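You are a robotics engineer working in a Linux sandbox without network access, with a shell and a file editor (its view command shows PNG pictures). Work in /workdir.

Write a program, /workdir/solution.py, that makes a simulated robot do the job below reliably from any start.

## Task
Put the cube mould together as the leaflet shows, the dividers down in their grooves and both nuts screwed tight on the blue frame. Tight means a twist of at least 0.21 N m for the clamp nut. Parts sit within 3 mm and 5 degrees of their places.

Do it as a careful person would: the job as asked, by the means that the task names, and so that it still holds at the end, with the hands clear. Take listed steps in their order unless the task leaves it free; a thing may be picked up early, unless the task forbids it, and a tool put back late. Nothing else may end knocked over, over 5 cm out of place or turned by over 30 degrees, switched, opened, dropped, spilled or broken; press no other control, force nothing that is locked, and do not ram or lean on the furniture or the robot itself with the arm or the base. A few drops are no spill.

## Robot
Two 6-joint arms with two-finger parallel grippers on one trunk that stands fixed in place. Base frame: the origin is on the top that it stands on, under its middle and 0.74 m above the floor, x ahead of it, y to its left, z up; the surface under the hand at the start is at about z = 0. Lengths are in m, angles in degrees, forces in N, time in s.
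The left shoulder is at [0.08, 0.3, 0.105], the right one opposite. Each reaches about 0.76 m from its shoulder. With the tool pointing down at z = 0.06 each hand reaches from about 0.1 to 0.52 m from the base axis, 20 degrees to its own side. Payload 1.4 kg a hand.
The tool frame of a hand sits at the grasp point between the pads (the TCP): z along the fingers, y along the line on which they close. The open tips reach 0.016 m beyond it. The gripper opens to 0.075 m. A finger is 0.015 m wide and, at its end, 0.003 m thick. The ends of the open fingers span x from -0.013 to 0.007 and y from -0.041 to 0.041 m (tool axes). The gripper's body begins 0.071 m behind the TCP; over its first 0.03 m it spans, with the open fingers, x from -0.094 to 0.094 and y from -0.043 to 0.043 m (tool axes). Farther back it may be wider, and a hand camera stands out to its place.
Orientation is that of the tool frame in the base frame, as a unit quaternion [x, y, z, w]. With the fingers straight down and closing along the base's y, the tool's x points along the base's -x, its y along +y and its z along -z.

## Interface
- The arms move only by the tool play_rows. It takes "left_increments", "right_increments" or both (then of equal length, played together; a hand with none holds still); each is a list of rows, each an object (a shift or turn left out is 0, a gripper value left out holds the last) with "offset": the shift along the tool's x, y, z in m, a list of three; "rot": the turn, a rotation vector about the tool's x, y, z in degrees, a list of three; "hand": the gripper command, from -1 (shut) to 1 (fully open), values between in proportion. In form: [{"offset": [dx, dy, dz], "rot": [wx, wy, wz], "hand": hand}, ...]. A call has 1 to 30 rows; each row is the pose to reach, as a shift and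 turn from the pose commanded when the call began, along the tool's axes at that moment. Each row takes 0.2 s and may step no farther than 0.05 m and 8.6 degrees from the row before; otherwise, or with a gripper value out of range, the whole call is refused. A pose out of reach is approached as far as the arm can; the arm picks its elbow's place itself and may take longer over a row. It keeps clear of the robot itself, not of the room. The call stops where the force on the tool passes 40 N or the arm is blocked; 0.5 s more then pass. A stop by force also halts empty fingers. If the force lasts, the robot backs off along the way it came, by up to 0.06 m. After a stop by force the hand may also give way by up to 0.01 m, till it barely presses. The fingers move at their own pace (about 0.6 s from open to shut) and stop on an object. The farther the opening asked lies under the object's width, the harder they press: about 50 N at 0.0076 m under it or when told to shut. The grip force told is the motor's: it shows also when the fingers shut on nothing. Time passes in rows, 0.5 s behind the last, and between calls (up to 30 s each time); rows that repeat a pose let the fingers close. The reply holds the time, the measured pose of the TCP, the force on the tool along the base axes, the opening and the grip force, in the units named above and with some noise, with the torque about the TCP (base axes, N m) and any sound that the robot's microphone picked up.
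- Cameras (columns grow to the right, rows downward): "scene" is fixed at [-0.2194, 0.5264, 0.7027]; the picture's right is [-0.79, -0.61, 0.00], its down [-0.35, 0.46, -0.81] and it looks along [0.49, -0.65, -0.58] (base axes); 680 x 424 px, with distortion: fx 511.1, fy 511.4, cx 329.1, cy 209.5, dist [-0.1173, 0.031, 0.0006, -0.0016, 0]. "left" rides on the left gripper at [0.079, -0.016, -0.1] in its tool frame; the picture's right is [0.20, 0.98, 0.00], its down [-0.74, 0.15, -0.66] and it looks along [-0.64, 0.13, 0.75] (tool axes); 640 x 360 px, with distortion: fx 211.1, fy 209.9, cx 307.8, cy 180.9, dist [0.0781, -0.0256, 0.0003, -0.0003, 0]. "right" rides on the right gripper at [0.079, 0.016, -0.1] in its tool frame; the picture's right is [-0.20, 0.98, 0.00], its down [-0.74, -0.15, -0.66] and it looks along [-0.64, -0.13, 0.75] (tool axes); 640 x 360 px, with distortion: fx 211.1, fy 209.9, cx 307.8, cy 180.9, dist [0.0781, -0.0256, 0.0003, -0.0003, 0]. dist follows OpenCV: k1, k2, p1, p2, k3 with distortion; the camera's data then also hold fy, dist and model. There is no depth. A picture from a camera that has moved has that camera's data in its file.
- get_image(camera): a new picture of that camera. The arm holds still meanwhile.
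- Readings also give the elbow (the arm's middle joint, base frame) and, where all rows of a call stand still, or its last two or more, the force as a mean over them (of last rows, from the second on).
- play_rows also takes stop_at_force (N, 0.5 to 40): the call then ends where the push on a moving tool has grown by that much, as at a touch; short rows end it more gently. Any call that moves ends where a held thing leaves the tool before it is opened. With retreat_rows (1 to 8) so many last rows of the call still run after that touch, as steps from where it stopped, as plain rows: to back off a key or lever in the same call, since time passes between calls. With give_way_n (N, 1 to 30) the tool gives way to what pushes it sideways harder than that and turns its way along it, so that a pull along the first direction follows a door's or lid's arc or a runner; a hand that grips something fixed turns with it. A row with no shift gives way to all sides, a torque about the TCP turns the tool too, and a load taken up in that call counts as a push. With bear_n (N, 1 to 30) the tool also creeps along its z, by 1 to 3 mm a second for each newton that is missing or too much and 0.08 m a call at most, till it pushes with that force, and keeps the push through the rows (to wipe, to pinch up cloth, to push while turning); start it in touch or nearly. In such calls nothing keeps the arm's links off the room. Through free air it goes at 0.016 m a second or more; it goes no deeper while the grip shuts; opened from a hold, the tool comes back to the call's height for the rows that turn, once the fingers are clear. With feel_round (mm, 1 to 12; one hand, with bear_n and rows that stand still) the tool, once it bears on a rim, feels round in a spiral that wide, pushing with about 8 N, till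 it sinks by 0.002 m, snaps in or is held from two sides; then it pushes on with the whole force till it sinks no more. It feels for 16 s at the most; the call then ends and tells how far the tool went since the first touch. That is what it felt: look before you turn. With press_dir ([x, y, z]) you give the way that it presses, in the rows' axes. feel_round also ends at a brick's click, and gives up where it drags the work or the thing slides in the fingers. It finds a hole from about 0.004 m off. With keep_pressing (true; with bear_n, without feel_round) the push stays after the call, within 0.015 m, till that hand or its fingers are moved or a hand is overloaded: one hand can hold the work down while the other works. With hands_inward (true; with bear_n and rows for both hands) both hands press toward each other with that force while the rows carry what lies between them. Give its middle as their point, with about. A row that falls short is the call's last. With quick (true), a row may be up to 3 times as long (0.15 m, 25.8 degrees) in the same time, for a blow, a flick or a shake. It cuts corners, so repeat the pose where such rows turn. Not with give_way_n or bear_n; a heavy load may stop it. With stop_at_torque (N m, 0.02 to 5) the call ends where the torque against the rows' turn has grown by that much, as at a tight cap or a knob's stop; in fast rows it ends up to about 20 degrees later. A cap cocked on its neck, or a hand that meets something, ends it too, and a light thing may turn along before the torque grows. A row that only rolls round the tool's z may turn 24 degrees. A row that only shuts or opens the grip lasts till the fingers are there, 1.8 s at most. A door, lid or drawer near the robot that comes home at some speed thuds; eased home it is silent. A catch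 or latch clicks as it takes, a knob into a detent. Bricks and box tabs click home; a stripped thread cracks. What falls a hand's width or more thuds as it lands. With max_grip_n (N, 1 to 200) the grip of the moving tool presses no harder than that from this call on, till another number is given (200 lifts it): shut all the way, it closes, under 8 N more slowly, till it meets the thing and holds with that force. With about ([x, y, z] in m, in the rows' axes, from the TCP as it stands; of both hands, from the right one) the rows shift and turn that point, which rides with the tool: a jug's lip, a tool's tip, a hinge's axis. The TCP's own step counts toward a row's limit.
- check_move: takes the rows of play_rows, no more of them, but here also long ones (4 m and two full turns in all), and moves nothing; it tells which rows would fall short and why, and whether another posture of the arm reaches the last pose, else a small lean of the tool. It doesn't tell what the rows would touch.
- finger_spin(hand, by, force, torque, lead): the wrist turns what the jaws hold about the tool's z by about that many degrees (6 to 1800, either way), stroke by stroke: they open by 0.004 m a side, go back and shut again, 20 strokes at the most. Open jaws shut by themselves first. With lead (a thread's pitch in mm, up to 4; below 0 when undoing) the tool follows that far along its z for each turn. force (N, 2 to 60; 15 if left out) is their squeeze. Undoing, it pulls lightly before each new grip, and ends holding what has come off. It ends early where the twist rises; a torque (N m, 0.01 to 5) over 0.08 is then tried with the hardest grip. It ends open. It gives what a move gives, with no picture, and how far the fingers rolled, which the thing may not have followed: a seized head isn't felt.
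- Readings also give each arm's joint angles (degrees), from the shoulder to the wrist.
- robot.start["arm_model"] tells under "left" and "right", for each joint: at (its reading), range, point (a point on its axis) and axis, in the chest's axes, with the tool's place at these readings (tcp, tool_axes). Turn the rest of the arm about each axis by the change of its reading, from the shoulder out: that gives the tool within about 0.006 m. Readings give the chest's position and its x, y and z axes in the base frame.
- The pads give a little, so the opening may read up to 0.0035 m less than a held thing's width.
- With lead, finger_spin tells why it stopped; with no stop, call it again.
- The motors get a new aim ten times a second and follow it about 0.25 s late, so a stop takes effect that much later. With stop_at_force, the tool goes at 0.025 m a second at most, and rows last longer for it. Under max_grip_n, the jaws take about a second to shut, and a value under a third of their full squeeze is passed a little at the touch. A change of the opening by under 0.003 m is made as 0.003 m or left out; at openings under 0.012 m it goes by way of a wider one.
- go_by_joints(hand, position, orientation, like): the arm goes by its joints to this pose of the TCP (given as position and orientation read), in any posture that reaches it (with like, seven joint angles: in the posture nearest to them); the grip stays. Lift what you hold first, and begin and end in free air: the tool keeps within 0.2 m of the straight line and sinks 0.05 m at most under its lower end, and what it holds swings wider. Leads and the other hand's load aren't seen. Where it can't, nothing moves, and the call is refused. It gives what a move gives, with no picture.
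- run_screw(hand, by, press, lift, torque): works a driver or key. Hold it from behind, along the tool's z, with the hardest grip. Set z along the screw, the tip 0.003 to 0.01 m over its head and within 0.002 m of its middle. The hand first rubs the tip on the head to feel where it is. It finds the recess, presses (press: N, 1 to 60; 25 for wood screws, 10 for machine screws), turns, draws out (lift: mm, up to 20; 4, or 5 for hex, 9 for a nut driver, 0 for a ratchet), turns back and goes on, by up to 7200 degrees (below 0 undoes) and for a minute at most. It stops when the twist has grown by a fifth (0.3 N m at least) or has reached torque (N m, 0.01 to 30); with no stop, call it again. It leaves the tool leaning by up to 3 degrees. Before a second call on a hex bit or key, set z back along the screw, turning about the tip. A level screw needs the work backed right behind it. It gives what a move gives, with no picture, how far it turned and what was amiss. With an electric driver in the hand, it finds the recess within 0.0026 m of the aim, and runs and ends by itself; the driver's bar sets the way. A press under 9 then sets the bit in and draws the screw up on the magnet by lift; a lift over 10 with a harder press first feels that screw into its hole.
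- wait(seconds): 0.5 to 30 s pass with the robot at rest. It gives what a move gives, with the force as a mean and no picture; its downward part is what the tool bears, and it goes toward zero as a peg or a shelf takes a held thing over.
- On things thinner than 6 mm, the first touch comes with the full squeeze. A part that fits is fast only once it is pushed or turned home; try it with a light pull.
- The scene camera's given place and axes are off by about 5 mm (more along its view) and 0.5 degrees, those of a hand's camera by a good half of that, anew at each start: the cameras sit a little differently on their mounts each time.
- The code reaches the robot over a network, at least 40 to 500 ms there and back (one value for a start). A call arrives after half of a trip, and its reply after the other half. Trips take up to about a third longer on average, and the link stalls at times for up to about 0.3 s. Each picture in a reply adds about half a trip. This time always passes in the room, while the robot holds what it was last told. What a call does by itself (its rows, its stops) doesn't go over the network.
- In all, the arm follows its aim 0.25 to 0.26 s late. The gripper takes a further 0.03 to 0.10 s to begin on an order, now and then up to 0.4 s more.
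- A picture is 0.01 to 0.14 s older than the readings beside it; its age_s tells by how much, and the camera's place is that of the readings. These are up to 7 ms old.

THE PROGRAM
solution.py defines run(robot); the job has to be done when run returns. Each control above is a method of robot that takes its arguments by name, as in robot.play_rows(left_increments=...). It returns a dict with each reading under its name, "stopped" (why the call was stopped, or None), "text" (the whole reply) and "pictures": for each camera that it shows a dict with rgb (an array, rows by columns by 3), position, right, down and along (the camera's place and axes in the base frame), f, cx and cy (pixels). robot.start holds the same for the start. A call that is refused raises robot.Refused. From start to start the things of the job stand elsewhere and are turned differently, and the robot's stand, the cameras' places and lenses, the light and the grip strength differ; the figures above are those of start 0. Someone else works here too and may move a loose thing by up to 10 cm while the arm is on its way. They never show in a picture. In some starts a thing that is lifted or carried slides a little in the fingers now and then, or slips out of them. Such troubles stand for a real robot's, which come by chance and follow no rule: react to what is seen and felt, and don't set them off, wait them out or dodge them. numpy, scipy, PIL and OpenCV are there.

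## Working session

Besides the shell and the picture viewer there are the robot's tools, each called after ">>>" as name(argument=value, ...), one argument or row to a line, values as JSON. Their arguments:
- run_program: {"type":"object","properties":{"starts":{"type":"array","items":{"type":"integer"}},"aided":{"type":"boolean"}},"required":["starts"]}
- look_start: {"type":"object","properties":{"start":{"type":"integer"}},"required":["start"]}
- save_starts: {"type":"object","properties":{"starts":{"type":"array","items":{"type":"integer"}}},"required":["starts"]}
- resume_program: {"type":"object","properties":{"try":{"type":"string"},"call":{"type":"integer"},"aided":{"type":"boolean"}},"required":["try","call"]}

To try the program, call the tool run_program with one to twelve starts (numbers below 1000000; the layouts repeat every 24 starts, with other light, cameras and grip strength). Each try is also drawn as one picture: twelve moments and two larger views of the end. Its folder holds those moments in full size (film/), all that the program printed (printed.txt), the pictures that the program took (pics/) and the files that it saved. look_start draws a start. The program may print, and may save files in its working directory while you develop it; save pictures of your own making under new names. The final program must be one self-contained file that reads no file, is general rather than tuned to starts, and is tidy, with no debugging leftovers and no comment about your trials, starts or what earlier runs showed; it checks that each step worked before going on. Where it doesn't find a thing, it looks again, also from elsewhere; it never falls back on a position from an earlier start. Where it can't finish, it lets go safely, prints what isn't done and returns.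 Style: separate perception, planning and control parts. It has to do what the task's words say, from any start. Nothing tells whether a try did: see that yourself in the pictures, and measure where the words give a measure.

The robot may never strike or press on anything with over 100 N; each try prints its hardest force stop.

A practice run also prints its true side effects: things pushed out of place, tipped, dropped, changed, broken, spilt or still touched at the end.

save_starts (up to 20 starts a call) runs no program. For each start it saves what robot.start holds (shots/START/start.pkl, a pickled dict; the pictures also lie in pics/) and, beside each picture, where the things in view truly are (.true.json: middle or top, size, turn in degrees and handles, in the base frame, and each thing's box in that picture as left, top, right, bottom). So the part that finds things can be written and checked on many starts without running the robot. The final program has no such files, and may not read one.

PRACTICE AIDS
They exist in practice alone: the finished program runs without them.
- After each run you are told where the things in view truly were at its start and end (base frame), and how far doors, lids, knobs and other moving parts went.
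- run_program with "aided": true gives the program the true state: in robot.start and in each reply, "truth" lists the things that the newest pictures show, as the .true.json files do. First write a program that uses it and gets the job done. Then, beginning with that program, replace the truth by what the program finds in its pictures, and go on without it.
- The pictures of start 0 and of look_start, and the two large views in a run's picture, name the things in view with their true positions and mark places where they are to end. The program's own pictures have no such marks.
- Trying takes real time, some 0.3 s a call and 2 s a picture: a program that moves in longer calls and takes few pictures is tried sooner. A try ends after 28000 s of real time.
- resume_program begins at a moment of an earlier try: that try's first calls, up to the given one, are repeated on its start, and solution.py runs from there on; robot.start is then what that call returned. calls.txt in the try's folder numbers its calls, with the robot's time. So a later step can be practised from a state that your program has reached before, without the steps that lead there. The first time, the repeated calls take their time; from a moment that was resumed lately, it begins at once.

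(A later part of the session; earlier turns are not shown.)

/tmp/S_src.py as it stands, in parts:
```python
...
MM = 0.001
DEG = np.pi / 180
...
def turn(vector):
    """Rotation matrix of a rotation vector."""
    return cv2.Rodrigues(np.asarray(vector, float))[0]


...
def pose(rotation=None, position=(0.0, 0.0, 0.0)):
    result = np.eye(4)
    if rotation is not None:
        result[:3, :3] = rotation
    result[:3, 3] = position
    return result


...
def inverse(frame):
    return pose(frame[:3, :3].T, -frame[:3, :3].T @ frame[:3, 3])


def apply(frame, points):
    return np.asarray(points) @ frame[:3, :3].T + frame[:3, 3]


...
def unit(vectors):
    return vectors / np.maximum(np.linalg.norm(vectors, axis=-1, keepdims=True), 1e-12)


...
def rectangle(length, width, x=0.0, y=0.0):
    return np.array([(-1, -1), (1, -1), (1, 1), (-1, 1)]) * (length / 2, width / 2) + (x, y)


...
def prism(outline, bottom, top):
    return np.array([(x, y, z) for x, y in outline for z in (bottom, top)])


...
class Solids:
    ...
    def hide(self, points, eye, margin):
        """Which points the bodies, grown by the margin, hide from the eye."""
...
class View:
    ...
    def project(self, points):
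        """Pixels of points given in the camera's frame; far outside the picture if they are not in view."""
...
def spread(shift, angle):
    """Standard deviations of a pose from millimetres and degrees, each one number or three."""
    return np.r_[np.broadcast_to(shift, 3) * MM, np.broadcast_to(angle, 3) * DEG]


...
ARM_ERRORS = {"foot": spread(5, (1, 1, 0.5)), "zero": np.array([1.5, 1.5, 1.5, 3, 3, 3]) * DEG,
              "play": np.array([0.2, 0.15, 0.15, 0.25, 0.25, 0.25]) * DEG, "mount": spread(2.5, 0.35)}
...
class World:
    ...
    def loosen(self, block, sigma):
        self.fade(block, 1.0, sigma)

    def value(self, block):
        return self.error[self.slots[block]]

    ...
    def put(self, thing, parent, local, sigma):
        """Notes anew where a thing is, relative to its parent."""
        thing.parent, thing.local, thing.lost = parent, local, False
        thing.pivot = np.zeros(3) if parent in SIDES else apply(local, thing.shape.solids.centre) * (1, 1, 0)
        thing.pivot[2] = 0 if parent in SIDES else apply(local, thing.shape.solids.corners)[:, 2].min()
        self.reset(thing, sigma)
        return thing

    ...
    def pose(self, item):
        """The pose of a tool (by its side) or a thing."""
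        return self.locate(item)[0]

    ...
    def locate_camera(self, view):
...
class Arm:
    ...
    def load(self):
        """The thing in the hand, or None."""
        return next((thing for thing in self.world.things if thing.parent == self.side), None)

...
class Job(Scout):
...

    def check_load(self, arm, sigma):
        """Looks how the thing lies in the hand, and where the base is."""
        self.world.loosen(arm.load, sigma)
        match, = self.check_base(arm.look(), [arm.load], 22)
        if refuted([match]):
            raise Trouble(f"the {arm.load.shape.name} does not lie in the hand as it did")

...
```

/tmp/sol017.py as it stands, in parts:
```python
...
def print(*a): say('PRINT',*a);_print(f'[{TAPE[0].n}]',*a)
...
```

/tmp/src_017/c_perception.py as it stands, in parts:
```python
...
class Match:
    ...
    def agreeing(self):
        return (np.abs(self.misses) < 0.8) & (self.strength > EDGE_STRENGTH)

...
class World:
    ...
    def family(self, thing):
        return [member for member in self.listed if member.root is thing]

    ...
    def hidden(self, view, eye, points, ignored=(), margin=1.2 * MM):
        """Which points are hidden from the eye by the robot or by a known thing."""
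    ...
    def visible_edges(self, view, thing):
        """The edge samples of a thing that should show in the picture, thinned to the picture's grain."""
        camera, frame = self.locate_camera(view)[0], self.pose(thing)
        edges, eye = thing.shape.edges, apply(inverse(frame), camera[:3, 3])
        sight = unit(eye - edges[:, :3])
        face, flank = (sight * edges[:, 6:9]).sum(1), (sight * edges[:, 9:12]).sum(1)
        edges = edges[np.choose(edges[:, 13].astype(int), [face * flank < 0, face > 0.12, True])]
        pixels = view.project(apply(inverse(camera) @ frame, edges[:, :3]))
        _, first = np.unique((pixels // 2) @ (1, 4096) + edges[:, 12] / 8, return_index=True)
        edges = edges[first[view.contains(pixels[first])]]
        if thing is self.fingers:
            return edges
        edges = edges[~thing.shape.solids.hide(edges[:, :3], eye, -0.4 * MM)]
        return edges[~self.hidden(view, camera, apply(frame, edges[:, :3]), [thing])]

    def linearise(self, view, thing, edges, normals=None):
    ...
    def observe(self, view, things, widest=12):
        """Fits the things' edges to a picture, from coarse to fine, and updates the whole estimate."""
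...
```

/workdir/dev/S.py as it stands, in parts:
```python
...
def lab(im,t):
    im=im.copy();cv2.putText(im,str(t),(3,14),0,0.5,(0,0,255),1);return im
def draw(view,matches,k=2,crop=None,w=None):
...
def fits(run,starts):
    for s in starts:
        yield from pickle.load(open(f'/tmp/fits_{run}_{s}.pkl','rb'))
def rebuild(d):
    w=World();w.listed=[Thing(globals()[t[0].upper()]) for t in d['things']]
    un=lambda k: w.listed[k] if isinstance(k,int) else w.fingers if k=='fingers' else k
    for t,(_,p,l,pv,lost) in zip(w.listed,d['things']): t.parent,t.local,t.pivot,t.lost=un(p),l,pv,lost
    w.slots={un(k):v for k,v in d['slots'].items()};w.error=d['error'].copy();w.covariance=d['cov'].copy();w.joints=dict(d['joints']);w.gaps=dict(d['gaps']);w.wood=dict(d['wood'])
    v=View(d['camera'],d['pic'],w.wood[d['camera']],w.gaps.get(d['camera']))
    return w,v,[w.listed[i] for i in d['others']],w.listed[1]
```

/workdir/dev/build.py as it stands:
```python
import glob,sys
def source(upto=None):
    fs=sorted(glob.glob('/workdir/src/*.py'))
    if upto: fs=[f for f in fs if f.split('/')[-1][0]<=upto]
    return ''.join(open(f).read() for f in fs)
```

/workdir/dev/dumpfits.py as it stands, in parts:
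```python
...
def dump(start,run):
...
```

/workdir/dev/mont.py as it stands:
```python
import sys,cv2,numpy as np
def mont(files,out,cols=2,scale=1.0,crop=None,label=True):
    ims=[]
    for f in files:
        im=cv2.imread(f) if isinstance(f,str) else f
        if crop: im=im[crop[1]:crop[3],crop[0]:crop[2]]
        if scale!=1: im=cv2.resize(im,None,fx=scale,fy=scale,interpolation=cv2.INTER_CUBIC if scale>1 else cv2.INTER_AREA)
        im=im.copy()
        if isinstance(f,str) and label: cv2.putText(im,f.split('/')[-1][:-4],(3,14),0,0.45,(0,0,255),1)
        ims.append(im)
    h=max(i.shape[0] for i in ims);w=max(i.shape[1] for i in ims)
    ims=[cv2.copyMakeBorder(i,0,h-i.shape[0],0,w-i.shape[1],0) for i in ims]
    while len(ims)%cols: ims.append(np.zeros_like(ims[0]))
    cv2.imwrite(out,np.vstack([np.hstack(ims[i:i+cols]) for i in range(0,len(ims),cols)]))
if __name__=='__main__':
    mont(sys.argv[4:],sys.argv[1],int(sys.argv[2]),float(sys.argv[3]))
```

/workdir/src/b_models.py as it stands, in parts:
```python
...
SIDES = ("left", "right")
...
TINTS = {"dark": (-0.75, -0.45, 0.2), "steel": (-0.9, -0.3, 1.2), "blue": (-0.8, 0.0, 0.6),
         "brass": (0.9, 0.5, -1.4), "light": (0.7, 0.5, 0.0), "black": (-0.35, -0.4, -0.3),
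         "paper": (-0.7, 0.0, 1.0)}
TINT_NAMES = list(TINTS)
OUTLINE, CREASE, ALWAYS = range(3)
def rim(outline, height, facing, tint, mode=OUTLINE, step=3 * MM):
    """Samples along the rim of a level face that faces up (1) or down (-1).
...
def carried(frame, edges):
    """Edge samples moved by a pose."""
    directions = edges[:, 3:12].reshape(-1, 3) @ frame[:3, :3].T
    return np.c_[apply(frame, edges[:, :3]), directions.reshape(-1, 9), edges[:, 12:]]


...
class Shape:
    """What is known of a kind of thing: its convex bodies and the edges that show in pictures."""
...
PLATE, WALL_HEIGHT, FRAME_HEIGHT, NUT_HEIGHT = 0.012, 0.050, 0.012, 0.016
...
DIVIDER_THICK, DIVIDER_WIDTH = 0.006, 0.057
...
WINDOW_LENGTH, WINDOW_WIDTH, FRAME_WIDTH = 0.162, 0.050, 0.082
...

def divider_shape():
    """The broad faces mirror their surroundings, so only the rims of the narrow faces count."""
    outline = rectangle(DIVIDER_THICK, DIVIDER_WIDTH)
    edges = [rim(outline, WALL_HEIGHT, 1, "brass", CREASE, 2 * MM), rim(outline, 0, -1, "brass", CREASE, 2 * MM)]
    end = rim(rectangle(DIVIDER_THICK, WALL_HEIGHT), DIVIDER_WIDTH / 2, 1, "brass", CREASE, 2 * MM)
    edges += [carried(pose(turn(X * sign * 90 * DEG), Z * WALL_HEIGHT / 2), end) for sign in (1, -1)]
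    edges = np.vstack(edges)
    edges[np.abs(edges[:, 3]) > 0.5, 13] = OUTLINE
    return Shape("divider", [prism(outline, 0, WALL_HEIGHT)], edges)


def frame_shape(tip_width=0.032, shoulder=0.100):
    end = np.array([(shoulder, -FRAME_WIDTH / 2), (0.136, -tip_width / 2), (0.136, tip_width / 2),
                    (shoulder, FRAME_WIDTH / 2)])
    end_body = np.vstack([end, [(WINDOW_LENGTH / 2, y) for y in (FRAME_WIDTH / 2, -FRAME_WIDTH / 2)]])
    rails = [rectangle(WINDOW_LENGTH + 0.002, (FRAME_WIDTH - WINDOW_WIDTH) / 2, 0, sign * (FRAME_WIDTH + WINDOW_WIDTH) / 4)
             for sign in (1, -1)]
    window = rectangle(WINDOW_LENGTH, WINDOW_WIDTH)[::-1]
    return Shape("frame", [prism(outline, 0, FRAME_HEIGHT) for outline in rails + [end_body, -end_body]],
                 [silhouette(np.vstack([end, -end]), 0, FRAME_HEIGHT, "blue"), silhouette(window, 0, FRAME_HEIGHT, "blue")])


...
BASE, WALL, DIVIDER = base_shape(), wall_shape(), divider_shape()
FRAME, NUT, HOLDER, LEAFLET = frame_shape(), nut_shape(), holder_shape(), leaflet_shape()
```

View /workdir/pics/m.png

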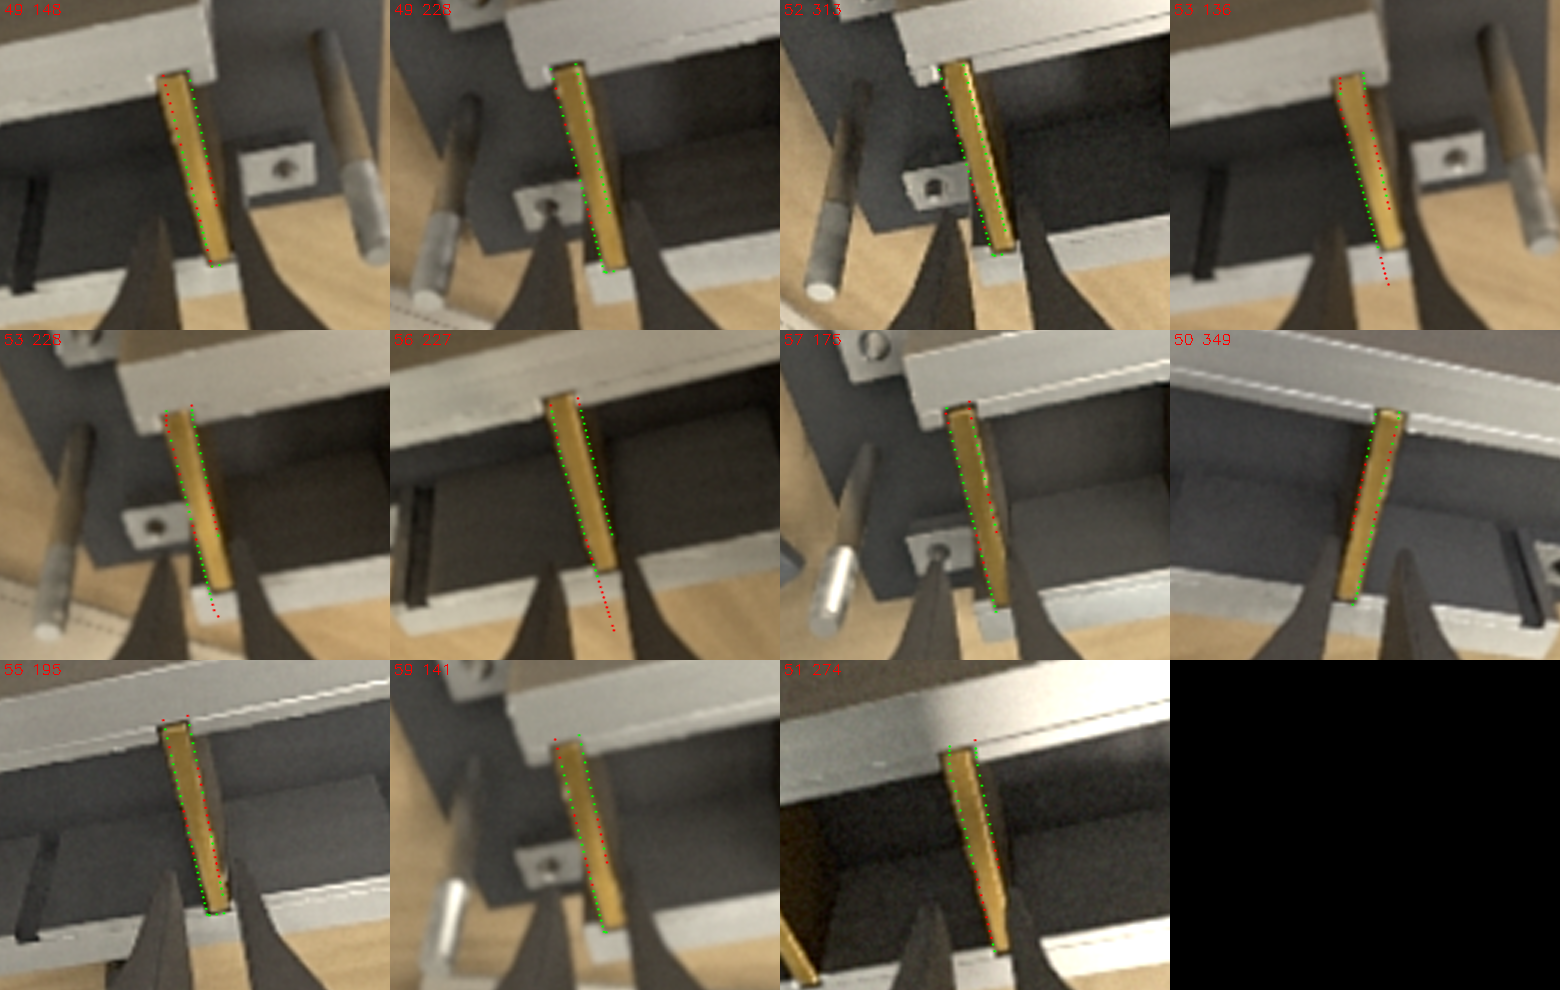

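```bash
cd /workdir; export OMP_NUM_THREADS=1; cat > /tmp/a.py <<'EOF'
import sys;sys.path.insert(0,'/workdir/dev')
from S import *
np.set_printoptions(precision=2,suppress=True,linewidth=170)
D=pickle.load(open('/tmp/divfits.pkl','rb'))
ims=[]
for d in D:
    if (d['start'],d['n']) not in [(49,148),(57,175),(51,274),(52,313),(50,349),(55,195)]: continue
    w,v,o,b=rebuild(d);print(w.value((v.camera,'fringe')))
    px=v.project(apply(inverse(w.locate_camera(v)[0])@w.pose(o[0]),[(0,0,.05)]))[0];x0=int(px[0]-30);y0=int(px[1]-45)
    raw=cv2.resize(d['pic']['rgb'][y0:y0+85,x0:x0+60,::-1],None,fx=6,fy=6,interpolation=cv2.INTER_NEAREST)
    ims.append(lab(raw,f"{d['start']} {d['n']}"))
mont(ims,'/workdir/pics/m.png',3)
EOF
python3 /tmp/a.py
```

```text
[-0.44  0.01 -0.06 -0.94  0.    0.24 -0.26]
[-0.2  -0.16 -0.3  -0.64  0.    0.01  0.  ]
[-0.52 -0.1  -0.12 -0.85  0.    0.22 -0.18]
[-0.37 -0.02  0.   -0.71  0.    0.05  0.  ]
[-0.29 -0.09 -0.31 -0.57  0.    0.07  0.  ]
[-0.38 -0.09 -0.28 -0.81  0.    0.05  0.  ]
```

View /workdir/pics/m.png

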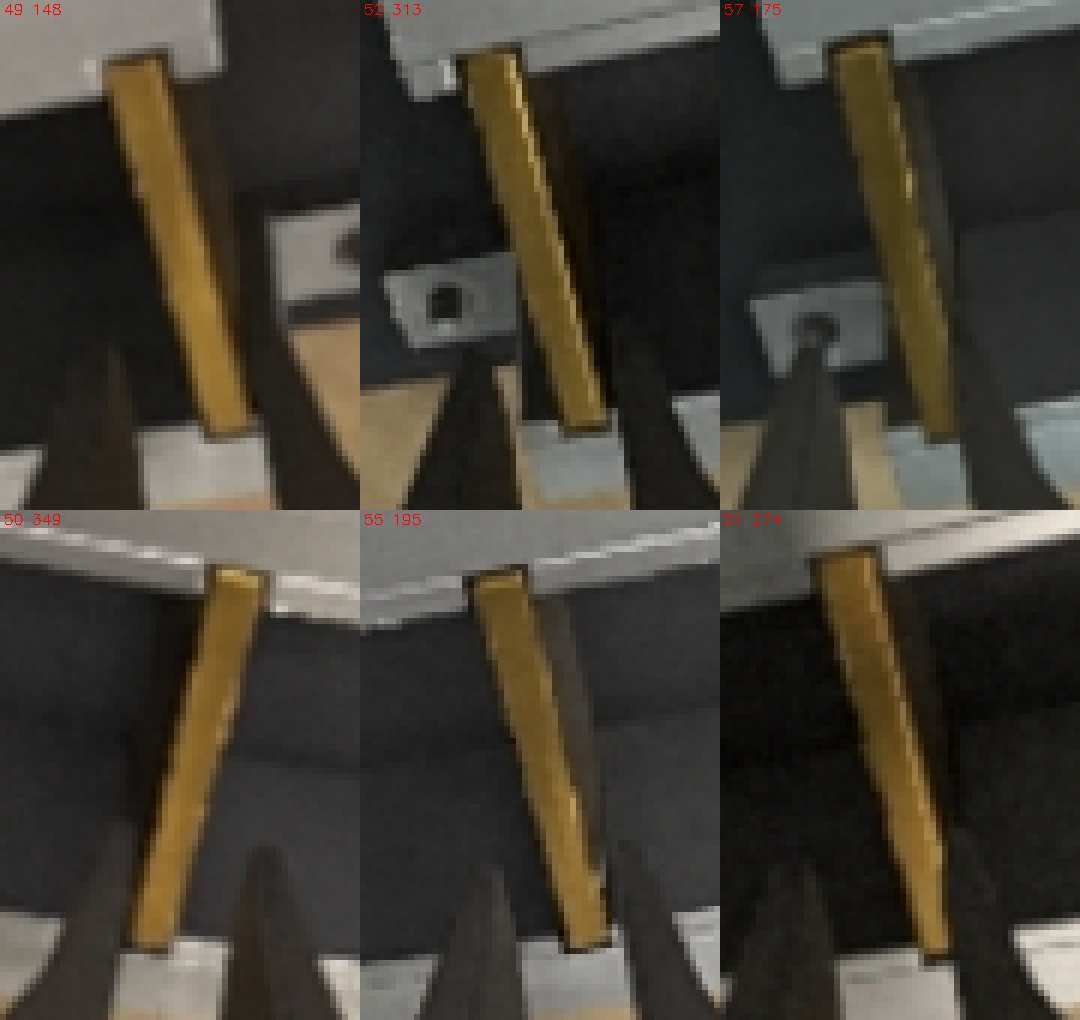

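```bash
cd /workdir; export OMP_NUM_THREADS=1; python3 - <<'EOF'
p='src/b_models.py';s=open(p).read()
old=s[s.index('def divider_shape'):s.index('def frame_shape')]
new='''def divider_shape():
    """The broad faces mirror their surroundings, so only the rims of the narrow faces count."""
    outline = rectangle(DIVIDER_THICK, DIVIDER_WIDTH)
    edges = [rim(outline, WALL_HEIGHT, 1, "brass", CREASE, 2 * MM), rim(outline, 0, -1, "brass", CREASE, 2 * MM)]
    end = rim(rectangle(DIVIDER_THICK, WALL_HEIGHT), DIVIDER_WIDTH / 2, 1, "brass", CREASE, 2 * MM)
    edges += [carried(pose(turn(X * sign * 90 * DEG), Z * WALL_HEIGHT / 2), end) for sign in (1, -1)]
    edges = np.vstack(edges)
    return Shape("divider", [prism(outline, 0, WALL_HEIGHT)], edges[edges[:, 11] < 0.5])


'''
s=s.replace(old,new)
open(p,'w').write(s)
p='src/c_perception.py';s=open(p).read()
s=s.replace('''        edges = edges[~thing.shape.solids.hide(edges[:, :3], eye, -0.4 * MM)]
        return edges[~self.hidden(view, camera, apply(frame, edges[:, :3]), [thing])]''','''        edges = edges[~thing.shape.solids.hide(edges[:, :3], eye, -0.4 * MM)]
        in_front = edges[:, :3] + 3 * MM * unit(eye - edges[:, :3])
        return edges[~self.hidden(view, camera, apply(frame, in_front), [thing])]''')
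open(p,'w').write(s)
EOF
cat > /tmp/a.py <<'EOF'
import sys;sys.path.insert(0,'/workdir/dev')
from S import *
np.set_printoptions(precision=1,suppress=True,linewidth=170)
D=pickle.load(open('/tmp/divfits.pkl','rb'))
ims=[]
def nofringe(w,v):
    sl=w.slots[v.camera,'fringe'][3];w.error[sl]=0;w.covariance[sl]=0;w.covariance[:,sl]=0;w.covariance[sl,sl]=.25**2;return sl
for d in D:
    if d['caller']!='put_in': continue
    w,v,o,b=rebuild(d);sl=nofringe(w,v);M=w.observe(v,o+w.family(b),12)
    t=o[0];val=w.value(t);sd=np.sqrt(np.diag(w.covariance)[w.slots[t]])
    print(d['start'],d['n'],f'{M[0].agreeing.sum()}/{len(M[0].edges)}',val[:3]/MM,val[3:]/DEG,sd[:3]/MM,sd[3:]/DEG,round(w.error[sl],2))
    ims.append(lab(draw(v,M[:1],3,(130,110)),f"{d['start']} {d['n']}"))
mont(ims[::3][:12],'/workdir/pics/m.png',4)
EOF
python3 /tmp/a.py
```

```text
49 148 46/49 [-0.   0.2  1.3] [-0.2  0.3  0.8] [0.5 0.5 1.9] [1.  0.6 0.2] 0.98
49 174 40/52 [-0.2  0.2  0.2] [ 0.1 -0.3 -0.4] [0.5 0.5 0.5] [0.3 0.5 0.1] 0.57
49 199 34/53 [-0.   0.3  0.8] [-0.4  0.5 -0.5] [0.5 0.5 0.5] [0.3 0.5 0.1] 0.19
49 228 30/52 [0.2 0.3 9.3] [-3.6  1.6 -0.5] [0.5 0.5 1.5] [0.7 0.6 0.2] -0.14
49 255 33/47 [0.  0.3 1.9] [-0.8  0.6 -0.8] [0.5 0.5 0.6] [0.3 0.5 0.2] -0.09
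52 288 48/50 [-0.   0.2 -0.8] [0.8 0.  0.4] [0.5 0.5 0.6] [0.3 0.6 0.1] 0.98
52 313 48/58 [-0.2  0.3  2.4] [-1.6 -0.3  0.2] [0.5 0.5 0.5] [0.3 0.5 0.1] -0.55
52 338 38/49 [-0.2  0.3  0.9] [-0.1 -0.6  0.3] [0.5 0.5 0.6] [0.3 0.5 0.1] 0.44
52 363 41/50 [-0.1  0.4  1. ] [ 0.1 -0.3  0.7] [0.5 0.5 0.6] [0.3 0.5 0.1] 0.62
53 136 46/46 [0.  0.1 2.6] [-0.8  0.7  0.2] [0.5 0.5 1.8] [1.  0.6 0.2] 1.12
53 178 41/51 [0.  0.2 4.9] [-1.8  0.6  0. ] [0.5 0.5 1.7] [0.8 0.6 0.2] 0.64
53 206 43/52 [-0.1  0.2 -0. ] [ 0.6  0.1 -0.2] [0.5 0.5 0.5] [0.3 0.5 0.1] 0.8
53 228 43/50 [ 0.   0.  -0.3] [0.7 0.1 0.3] [0.5 0.5 0.5] [0.3 0.5 0.1] 0.7
56 172 43/52 [0.1 0.1 0.3] [-0.3  1.   0.4] [0.5 0.5 0.6] [0.3 0.6 0.2] 0.26
56 200 51/56 [-0.1  0.1 -0.5] [ 0.4 -0.4  0.4] [0.5 0.5 0.5] [0.3 0.5 0.1] 0.95
56 227 47/52 [-0.   0.3 -0.1] [0.5 0.8 0.2] [0.5 0.5 0.5] [0.3 0.5 0.1] 0.85
56 253 47/56 [ 0.1  0.  -0.1] [ 0.   0.7 -0.2] [0.5 0.5 0.4] [0.2 0.5 0.1] 0.5
57 152 47/54 [ 0.  -0.  -0.2] [ 0.1  0.2 -0.2] [0.5 0.5 0.6] [0.3 0.6 0.1] 0.54
57 175 35/52 [0.1 0.2 5.5] [-1.9  0.9 -0.5] [0.5 0.5 1.8] [0.7 0.6 0.2] 0.03
57 220 43/50 [-0.   0.2  0.4] [ 0.2 -0.2 -0.3] [0.5 0.5 0.6] [0.3 0.5 0.1] 0.51
57 266 52/55 [-0.   0.1  0.8] [-0.2 -0.2 -0.7] [0.5 0.5 0.6] [0.3 0.5 0.1] 0.39
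50 349 40/48 [-0.1  0.1  1.4] [-1.1 -1.  -0.8] [0.5 0.5 0.6] [0.4 0.6 0.2] 0.13
50 433 44/48 [-0.   0.2  2.3] [-1.1 -0.6 -0.6] [0.5 0.5 1.7] [0.8 0.6 0.2] 0.04
50 531 41/47 [-0.2 -0.2 -0.5] [-0.  -0.7 -1.5] [0.5 0.5 0.7] [0.4 0.5 0.2] 0.51
55 195 51/56 [0.  0.1 0.1] [0.  0.2 0.1] [0.5 0.5 0.6] [0.3 0.6 0.1] 0.7
55 221 51/52 [-0.1  0.3  0.5] [ 0.2 -0.2 -0. ] [0.5 0.5 0.5] [0.3 0.5 0.1] 0.7
59 118 41/48 [-0.  -0.  -0.5] [ 0.4 -0.  -0.2] [0.5 0.5 0.6] [0.3 0.6 0.2] 0.54
59 141 39/48 [ 0.1 -0.2  0.4] [-0.5  0.6  0.1] [0.5 0.5 0.5] [0.3 0.5 0.2] 0.25
51 226 40/50 [ 0.1  0.  -0.1] [0.4 0.7 0.5] [0.5 0.5 0.6] [0.3 0.5 0.1] 0.2
51 250 44/51 [ 0.  -0.1  0.5] [0.  0.1 0.2] [0.5 0.5 1.7] [0.8 0.6 0.1] 0.9
51 274 40/46 [ 0.  -0.3  6.3] [ 2.4 -0.   0. ] [0.5 0.5 1.5] [0.7 0.6 0.2] 0.8
```

```bash
cd /workdir; export OMP_NUM_THREADS=1; cat > /tmp/a.py <<'EOF'
import sys;sys.path.insert(0,'/workdir/dev')
from S import *
np.set_printoptions(precision=1,suppress=True,linewidth=170)
D=pickle.load(open('/tmp/divfits.pkl','rb'))
ims=[]
def nofringe(w,v):
    sl=w.slots[v.camera,'fringe'][3];w.error[sl]=0.3;w.covariance[sl]=0;w.covariance[:,sl]=0;w.covariance[sl,sl]=1**2;return sl
for d in D:
    if d['caller']!='put_in': continue
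    w,v,o,b=rebuild(d);sl=nofringe(w,v)
    for side in SIDES: w.loosen((side,'play'),ARM_ERRORS['play']);w.loosen((side,'mount'),spread(.5,.2))
    w.put(o[0],b,o[0].local,spread((1,.5,.2),(.2,.2,1)))
    M=w.observe(v,o+[t for t in w.family(b) if t.shape is not DIVIDER],12)
    t=o[0];val=w.value(t);sd=np.sqrt(np.diag(w.covariance)[w.slots[t]])
    print(d['start'],d['n'],f'{M[0].agreeing.sum()}/{len(M[0].edges)}',val[:3]/MM,val[3:]/DEG,round(w.error[sl],2),end=' | ' if len(ims)%2==0 else '\n')
    ims.append(lab(draw(v,M[:1],4,(80,100)),f"{d['start']} {d['n']}"))
mont(ims[::3][:10],'/workdir/pics/m.png',5)
EOF
python3 /tmp/a.py
```

```text
49 148 51/53 [ 0.1 -0.2 -0. ] [0.1 0.  0.8] 1.06 | 49 174 42/51 [-0.3 -0.1 -0. ] [ 0.1 -0.   0. ] 0.92
49 199 48/53 [-0.1 -0.1 -0. ] [ 0.1 -0.   0.5] 0.96 | 49 228 41/49 [ 0.1 -0.3  0. ] [ 0.   0.  -0.4] 0.99
49 255 38/49 [ 0.3 -0.1 -0. ] [0.1 0.  0. ] 0.76 | 52 288 48/50 [ 0.2 -0.2  0. ] [0.1 0.  0.6] 0.99
52 313 46/60 [-0.8  0.5 -0. ] [-0.1 -0.   0. ] -0.37 | 52 338 44/49 [ 0.2 -0.2 -0. ] [0.1 0.  0.9] 0.9
52 363 44/49 [ 0.3 -0.2 -0. ] [0.1 0.  1. ] 0.88 | 53 136 48/49 [ 0.3 -0.5  0. ] [0.1 0.  0.2] 1.24
53 178 44/49 [-0.2 -0.3  0. ] [ 0.1 -0.   0.1] 1.02 | 53 206 49/50 [ 0.2 -0.5  0. ] [0.1 0.  0.3] 1.23
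53 228 41/49 [ 0.3 -0.4  0. ] [0.1 0.  0.2] 0.75 | 56 172 42/52 [ 0.2 -0.2 -0. ] [0.1 0.  0. ] 1.23
56 200 40/55 [ 0.1  0.1 -0. ] [-0.   0.  -0.4] 0.48 | 56 227 46/52 [ 0.2 -0.2  0. ] [0.1 0.  0.3] 1.05
56 253 53/58 [ 0.5  0.1 -0. ] [ 0.   0.  -0.3] 0.53 | 57 152 47/54 [ 0.2 -0.  -0. ] [ 0.   0.  -0.2] 0.58
57 175 38/50 [ 0.2 -0.1  0. ] [ 0.   0.  -0.4] 0.43 | 57 220 47/50 [ 0.2 -0.2 -0. ] [ 0.1  0.  -0.1] 0.72
57 266 51/55 [ 0.1 -0.1  0. ] [ 0.   0.  -0.7] 0.49 | 50 349 43/49 [-0.8  0.4 -0. ] [-0.1 -0.  -0.8] 0.2
50 433 44/49 [-0.7  0.3 -0. ] [-0.  -0.  -0.7] 0.2 | 50 531 41/47 [-0.7  0.3 -0. ] [-0.1 -0.  -1.1] 0.11
55 195 49/55 [ 0.2 -0.  -0. ] [0.  0.  0.1] 0.74 | 55 221 52/52 [ 0.1 -0.1 -0. ] [0.1 0.  0. ] 0.8
59 118 44/50 [-0.1 -0.2 -0. ] [ 0.1 -0.  -0.1] 0.72 | 59 141 40/50 [0.4 0.1 0. ] [-0.1  0.   0.1] 0.13
51 226 42/52 [0.7 0.  0. ] [-0.   0.   0.6] 0.22 | 51 250 44/51 [-0.1  0.1  0. ] [-0.  -0.   0.2] 1.0
51 274 43/46 [-0.   0.1  0. ] [-0.  -0.  -0.1] 1.18 | 
```

View /workdir/pics/m.png

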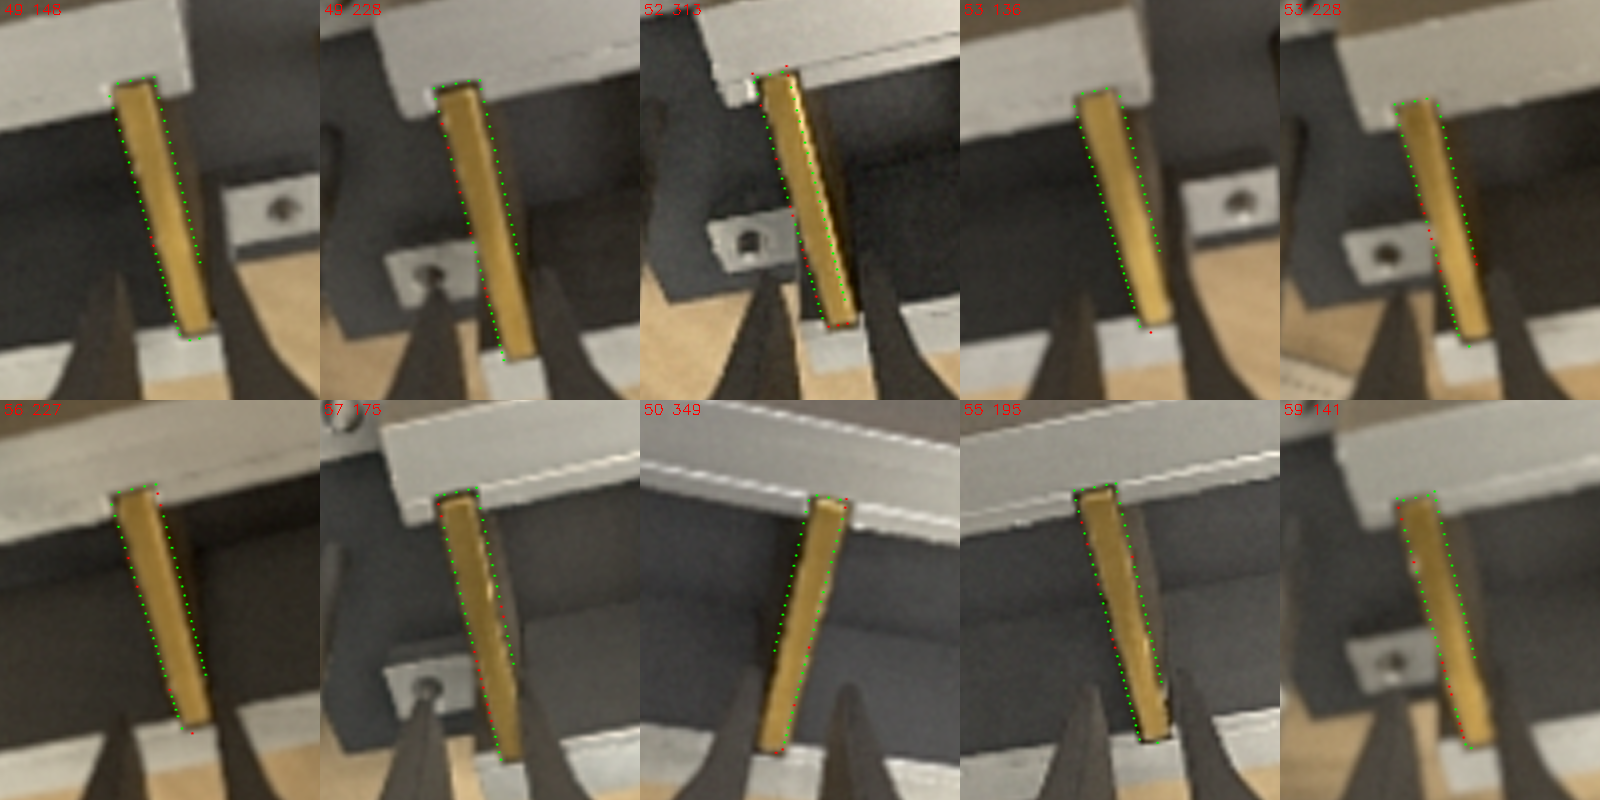

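```bash
cd /workdir; export OMP_NUM_THREADS=1; cat > /tmp/a.py <<'EOF'
import sys;sys.path.insert(0,'/workdir/dev')
from S import *
np.set_printoptions(precision=2,suppress=True,linewidth=170)
D=pickle.load(open('/tmp/divfits.pkl','rb'))
def nofringe(w,v,s=1):
    sl=w.slots[v.camera,'fringe'][3];w.error[sl]=0.;w.covariance[sl]=0;w.covariance[:,sl]=0;w.covariance[sl,sl]=s**2;return sl
for tint in [(0.9,.5,-1.4),(1.2,.3,-.87),(1.2,.5,-.87),(1.1,.6,-1.),(1.3,.5,-.75),(1.3,.6,-.6)]:
  TINTS['brass']=tint;out=[]
  for mode in ('put_in','check_load'):
    R=[]
    for d in [d for d in D if d['caller']==mode][::1 if mode=='put_in' else 5]:
        w,v,o,b=rebuild(d);sl=nofringe(w,v)
        for side in SIDES: w.loosen((side,'play'),ARM_ERRORS['play']);w.loosen((side,'mount'),spread(.5,.2))
        if mode=='put_in': w.put(o[0],b,o[0].local,spread((1,.5,.2),(.2,.2,1)))
        else: w.loosen(o[0],spread(1,1))
        M=w.observe(v,o+[t for t in w.family(b) if t.shape is not DIVIDER],12)
        m=M[0];R.append((m.share,np.median(np.abs(m.misses)),w.error[sl]))
    R=np.array(R);out+=[mode,R.mean(0),R.std(0),R[:,0].min().round(2)]
  print(tint,*out)
EOF
python3 /tmp/a.py
```

```text
(0.9, 0.5, -1.4) put_in [0.88 0.23 0.71] [0.07 0.08 0.39] 0.75 check_load [ 0.83  0.25 -0.33] [0.07 0.07 0.44] 0.66
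(1.2, 0.3, -0.87) put_in [ 0.97  0.1  -0.07] [0.02 0.02 0.1 ] 0.91 check_load [ 0.86  0.19 -0.21] [0.08 0.08 0.25] 0.54
(1.2, 0.5, -0.87) put_in [ 0.95  0.12 -0.1 ] [0.03 0.03 0.1 ] 0.9 check_load [ 0.84  0.21 -0.19] [0.1  0.1  0.29] 0.49
(1.1, 0.6, -1.0) put_in [ 0.97  0.11 -0.08] [0.02 0.02 0.1 ] 0.91 check_load [ 0.86  0.2  -0.22] [0.09 0.09 0.25] 0.53
(1.3, 0.5, -0.75) put_in [ 0.94  0.12 -0.12] [0.03 0.03 0.1 ] 0.87 check_load [ 0.82  0.23 -0.12] [0.11 0.14 0.43] 0.49
(1.3, 0.6, -0.6) put_in [ 0.93  0.13 -0.13] [0.03 0.03 0.1 ] 0.85 check_load [ 0.81  0.25 -0.12] [0.13 0.18 0.43] 0.48
```

```bash
cd /workdir; export OMP_NUM_THREADS=1; sed -i 's/"brass": (0.9, 0.5, -1.4)/"brass": (1.2, 0.3, -0.87)/' src/b_models.py; cat > /tmp/a.py <<'EOF'
import sys;sys.path.insert(0,'/workdir/dev')
from S import *
np.set_printoptions(precision=2,suppress=True,linewidth=170)
D=[d for d in fits('017',[49,52,53,56,57,50]) if d['others'] and d['things'][d['others'][0]][0] in('frame','nut','wall')]
pickle.dump(D,open('/tmp/othfits.pkl','wb'))
ims=[]
F=[d for d in D if d['things'][d['others'][0]][0]=='frame']
for d in [d for d in F if d['caller']=='put_in'][:3]+[d for d in F if d['caller2']=='lead_over_pegs'][::8]:
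    w,v,o,b=rebuild(d);M=w.observe(v,o+w.family(b),12)
    ims.append(lab(draw(v,M[:1],1.3),f"{d['start']} {d['n']}"))
mont(ims[:6],'/workdir/pics/m.png',2)
EOF
python3 /tmp/a.py
```

```text
(no output)
```

View /workdir/pics/m.png

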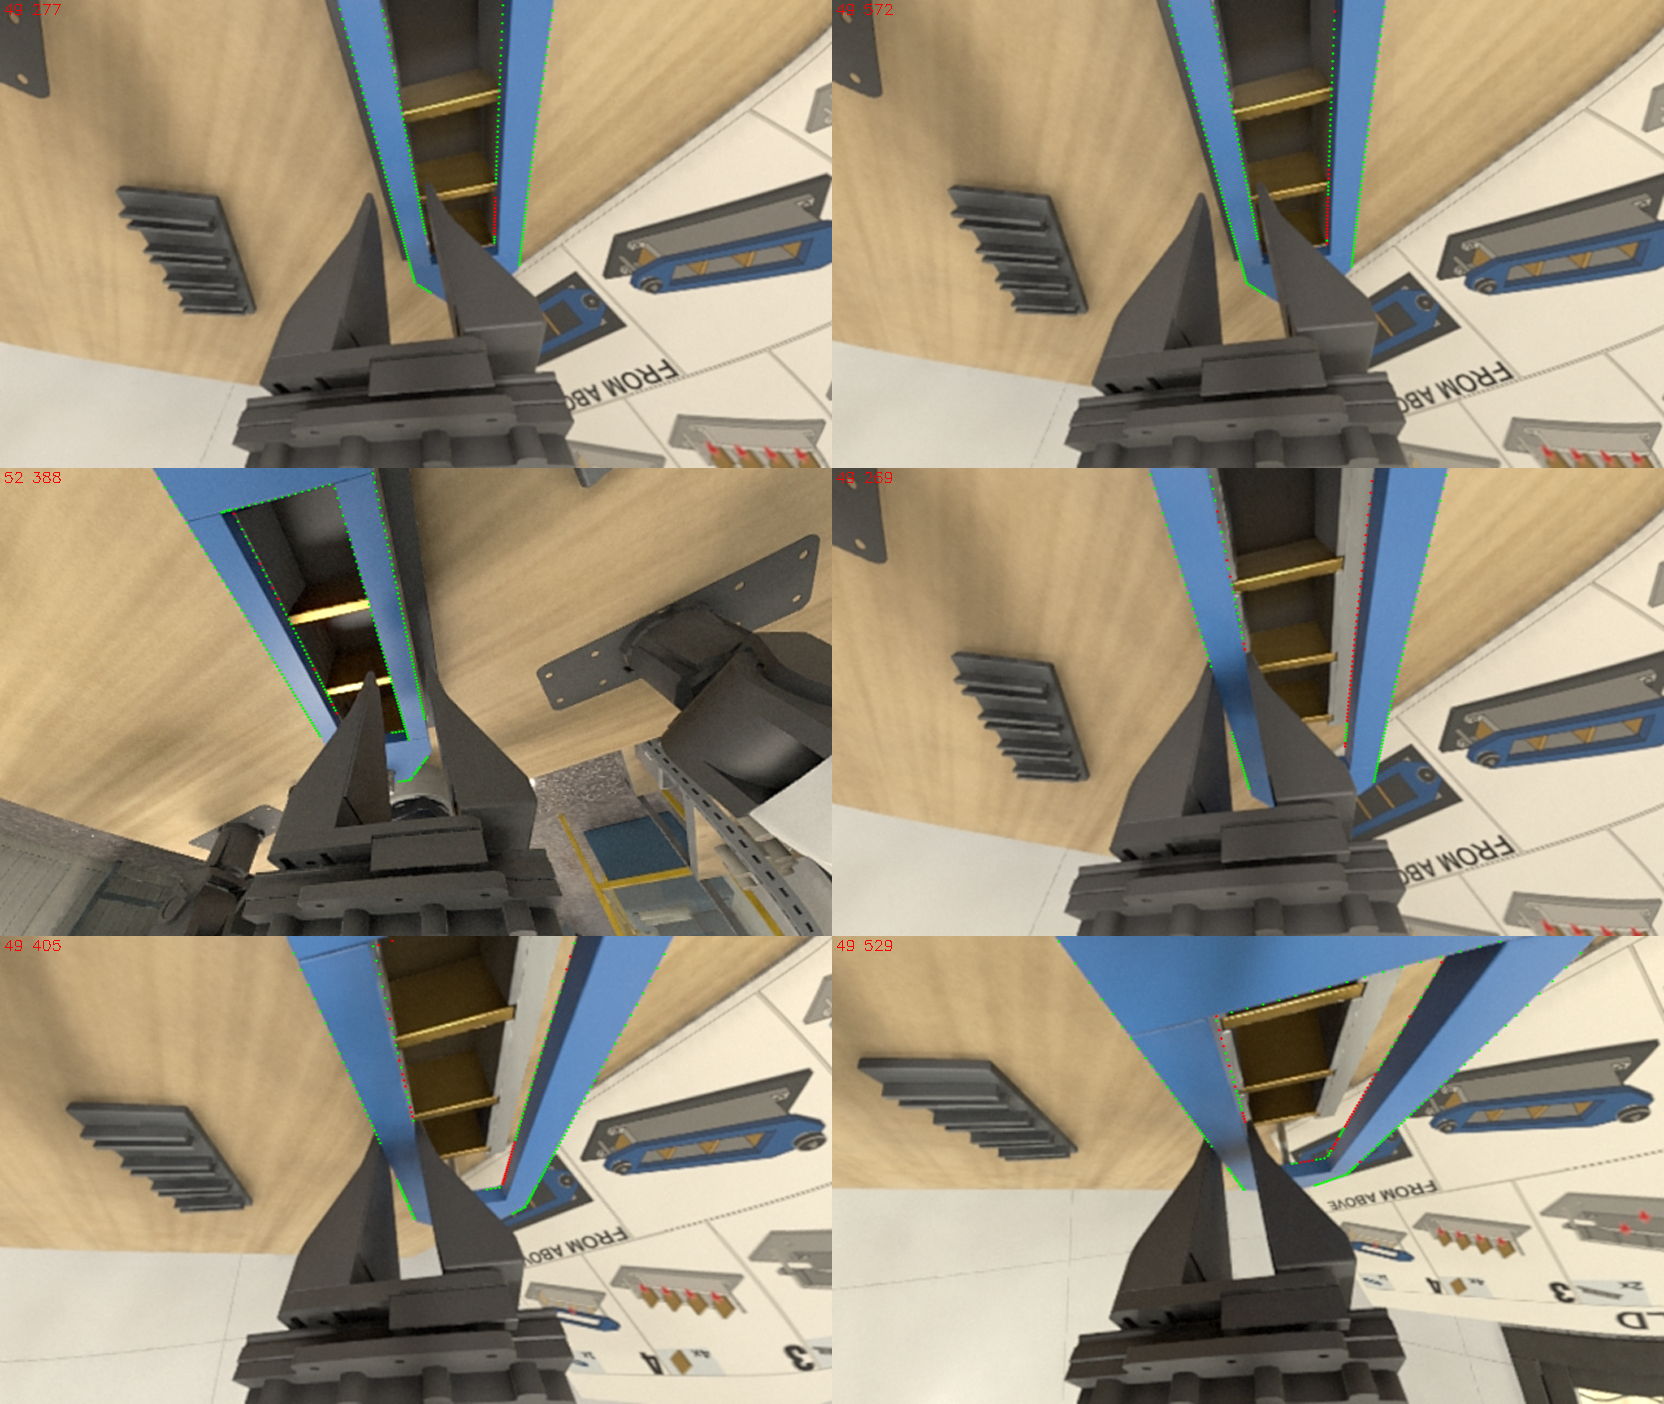

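```bash
cd /workdir; export OMP_NUM_THREADS=1; cat > /tmp/a.py <<'EOF'
import sys;sys.path.insert(0,'/workdir/dev')
from S import *
np.set_printoptions(precision=2,suppress=True,linewidth=170)
D=pickle.load(open('/tmp/othfits.pkl','rb'))
def nofringe(w,v,name,s=1):
    sl=w.slots[v.camera,'fringe'][TINT_NAMES.index(name)];w.error[sl]=0.;w.covariance[sl]=0;w.covariance[:,sl]=0;w.covariance[sl,sl]=s**2;return sl
def test(shape,name,tints,step,target=None):
  old=TINTS[name]
  for tint in tints:
    TINTS[name]=tint;out=[]
    for mode in ('put_in','check_load'):
      R=[]
      for d in [d for d in D if d['caller']==mode and d['things'][d['others'][0]][0]==shape][::1 if mode=='put_in' else step]:
        w,v,o,b=rebuild(d);sl=nofringe(w,v,name)
        for side in SIDES: w.loosen((side,'play'),ARM_ERRORS['play']);w.loosen((side,'mount'),spread(.5,.2))
        if mode=='put_in': w.put(o[0],b,o[0].local,spread((.5,.5,.2),(.2,.2,.4)))
        else: w.loosen(o[0],spread(1,1))
        M=w.observe(v,o+[t for t in w.family(b) if t.shape is not DIVIDER and t not in o],12)
        m=M[0] if target is None else next(m for m in M if m.thing.shape.name==target)
        if len(m.edges)>8: R.append((m.share,np.median(np.abs(m.misses)),w.error[sl]))
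      R=np.array(R);out+=[mode,R.mean(0),R.std(0),R[:,0].min().round(2)]
    print(shape,target,tint,*out,flush=True)
  TINTS[name]=old
if sys.argv[1]=='a':
    T=[(-.8,0,.6),(-.95,-.2,.665),(-.95,-.1,.75),(-1.1,-.2,.65)]
    test('frame','blue',T[:2],3)
    end=np.array([(.1,-.041),(.136,-.016),(.136,.016),(.1,.041)]);window=rectangle(WINDOW_LENGTH,WINDOW_WIDTH)[::-1]
    FRAME.edges=np.vstack([rim(np.vstack([end,-end]),FRAME_HEIGHT,1,'blue',CREASE),rim(window,FRAME_HEIGHT,1,'blue',CREASE)])
    test('frame','blue',T,3)
    test('nut','black',[(-.35,-.4,-.3),(-.5,-.5,-.1),(-.2,-.35,-.45)],1)
else:
    test('wall','steel',[(-.9,-.3,1.2),(-.6,0,1.),(-.3,.2,.9),(-1,-.2,1.)],5)
    test('wall','dark',[(-.75,-.45,.2),(-.6,-.5,0),(-.9,-.4,.35)],5,'base')
EOF
python3 /tmp/a.py a > /tmp/o1 & python3 /tmp/a.py b > /tmp/o2; wait; cat /tmp/o1 /tmp/o2
```

```text
frame None (-0.8, 0, 0.6) put_in [ 0.96  0.11 -0.24] [0.03 0.01 0.09] 0.93 check_load [ 0.8   0.19 -0.93] [0.11 0.05 0.86] 0.65
frame None (-0.95, -0.2, 0.665) put_in [ 0.95  0.13 -0.24] [0.03 0.02 0.04] 0.93 check_load [ 0.92  0.16 -0.61] [0.07 0.06 0.11] 0.78
frame None (-0.8, 0, 0.6) put_in [0.99 0.12 0.11] [0.03 0.03 0.12] 0.93 check_load [0.96 0.1  0.03] [0.04 0.03 0.07] 0.82
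frame None (-0.95, -0.2, 0.665) put_in [0.93 0.13 0.24] [0.09 0.03 0.13] 0.75 check_load [0.95 0.12 0.08] [0.06 0.05 0.06] 0.72
frame None (-0.95, -0.1, 0.75) put_in [0.99 0.12 0.12] [0.01 0.03 0.1 ] 0.96 check_load [0.97 0.1  0.03] [0.04 0.03 0.06] 0.84
frame None (-1.1, -0.2, 0.65) put_in [0.89 0.16 0.38] [0.11 0.06 0.2 ] 0.72 check_load [0.91 0.14 0.14] [0.08 0.06 0.1 ] 0.7
nut None (-0.35, -0.4, -0.3) put_in [0.96 0.12 0.14] [0.07 0.03 0.23] 0.79 check_load [0.92 0.11 0.07] [0.11 0.06 0.15] 0.56
nut None (-0.5, -0.5, -0.1) put_in [0.93 0.14 0.14] [0.09 0.04 0.23] 0.76 check_load [0.91 0.11 0.07] [0.13 0.04 0.16] 0.46
nut None (-0.2, -0.35, -0.45) put_in [0.98 0.11 0.14] [0.05 0.03 0.22] 0.86 check_load [0.93 0.1  0.07] [0.11 0.06 0.14] 0.56
wall None (-0.9, -0.3, 1.2) put_in [0.95 0.15 0.02] [0.05 0.02 0.08] 0.86 check_load [0.89 0.19 0.07] [0.06 0.04 0.09] 0.74
wall None (-0.6, 0, 1.0) put_in [0.95 0.14 0.02] [0.05 0.02 0.08] 0.86 check_load [0.87 0.2  0.07] [0.06 0.04 0.11] 0.74
wall None (-0.3, 0.2, 0.9) put_in [0.95 0.14 0.03] [0.05 0.02 0.08] 0.86 check_load [0.85 0.23 0.07] [0.06 0.06 0.11] 0.74
wall None (-1, -0.2, 1.0) put_in [ 0.9   0.16 -0.01] [0.08 0.02 0.1 ] 0.74 check_load [0.86 0.17 0.05] [0.07 0.04 0.08] 0.71
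wall base (-0.75, -0.45, 0.2) put_in [ 1.    0.08 -0.29] [0.   0.01 0.14] 1.0 check_load [ 1.    0.08 -0.14] [0.   0.02 0.15] 1.0
wall base (-0.6, -0.5, 0) put_in [ 1.    0.08 -0.29] [0.   0.01 0.14] 1.0 check_load [ 1.    0.08 -0.14] [0.   0.03 0.15] 1.0
wall base (-0.9, -0.4, 0.35) put_in [ 1.    0.07 -0.3 ] [0.   0.01 0.13] 1.0 check_load [ 1.    0.07 -0.14] [0.   0.02 0.15] 1.0
```

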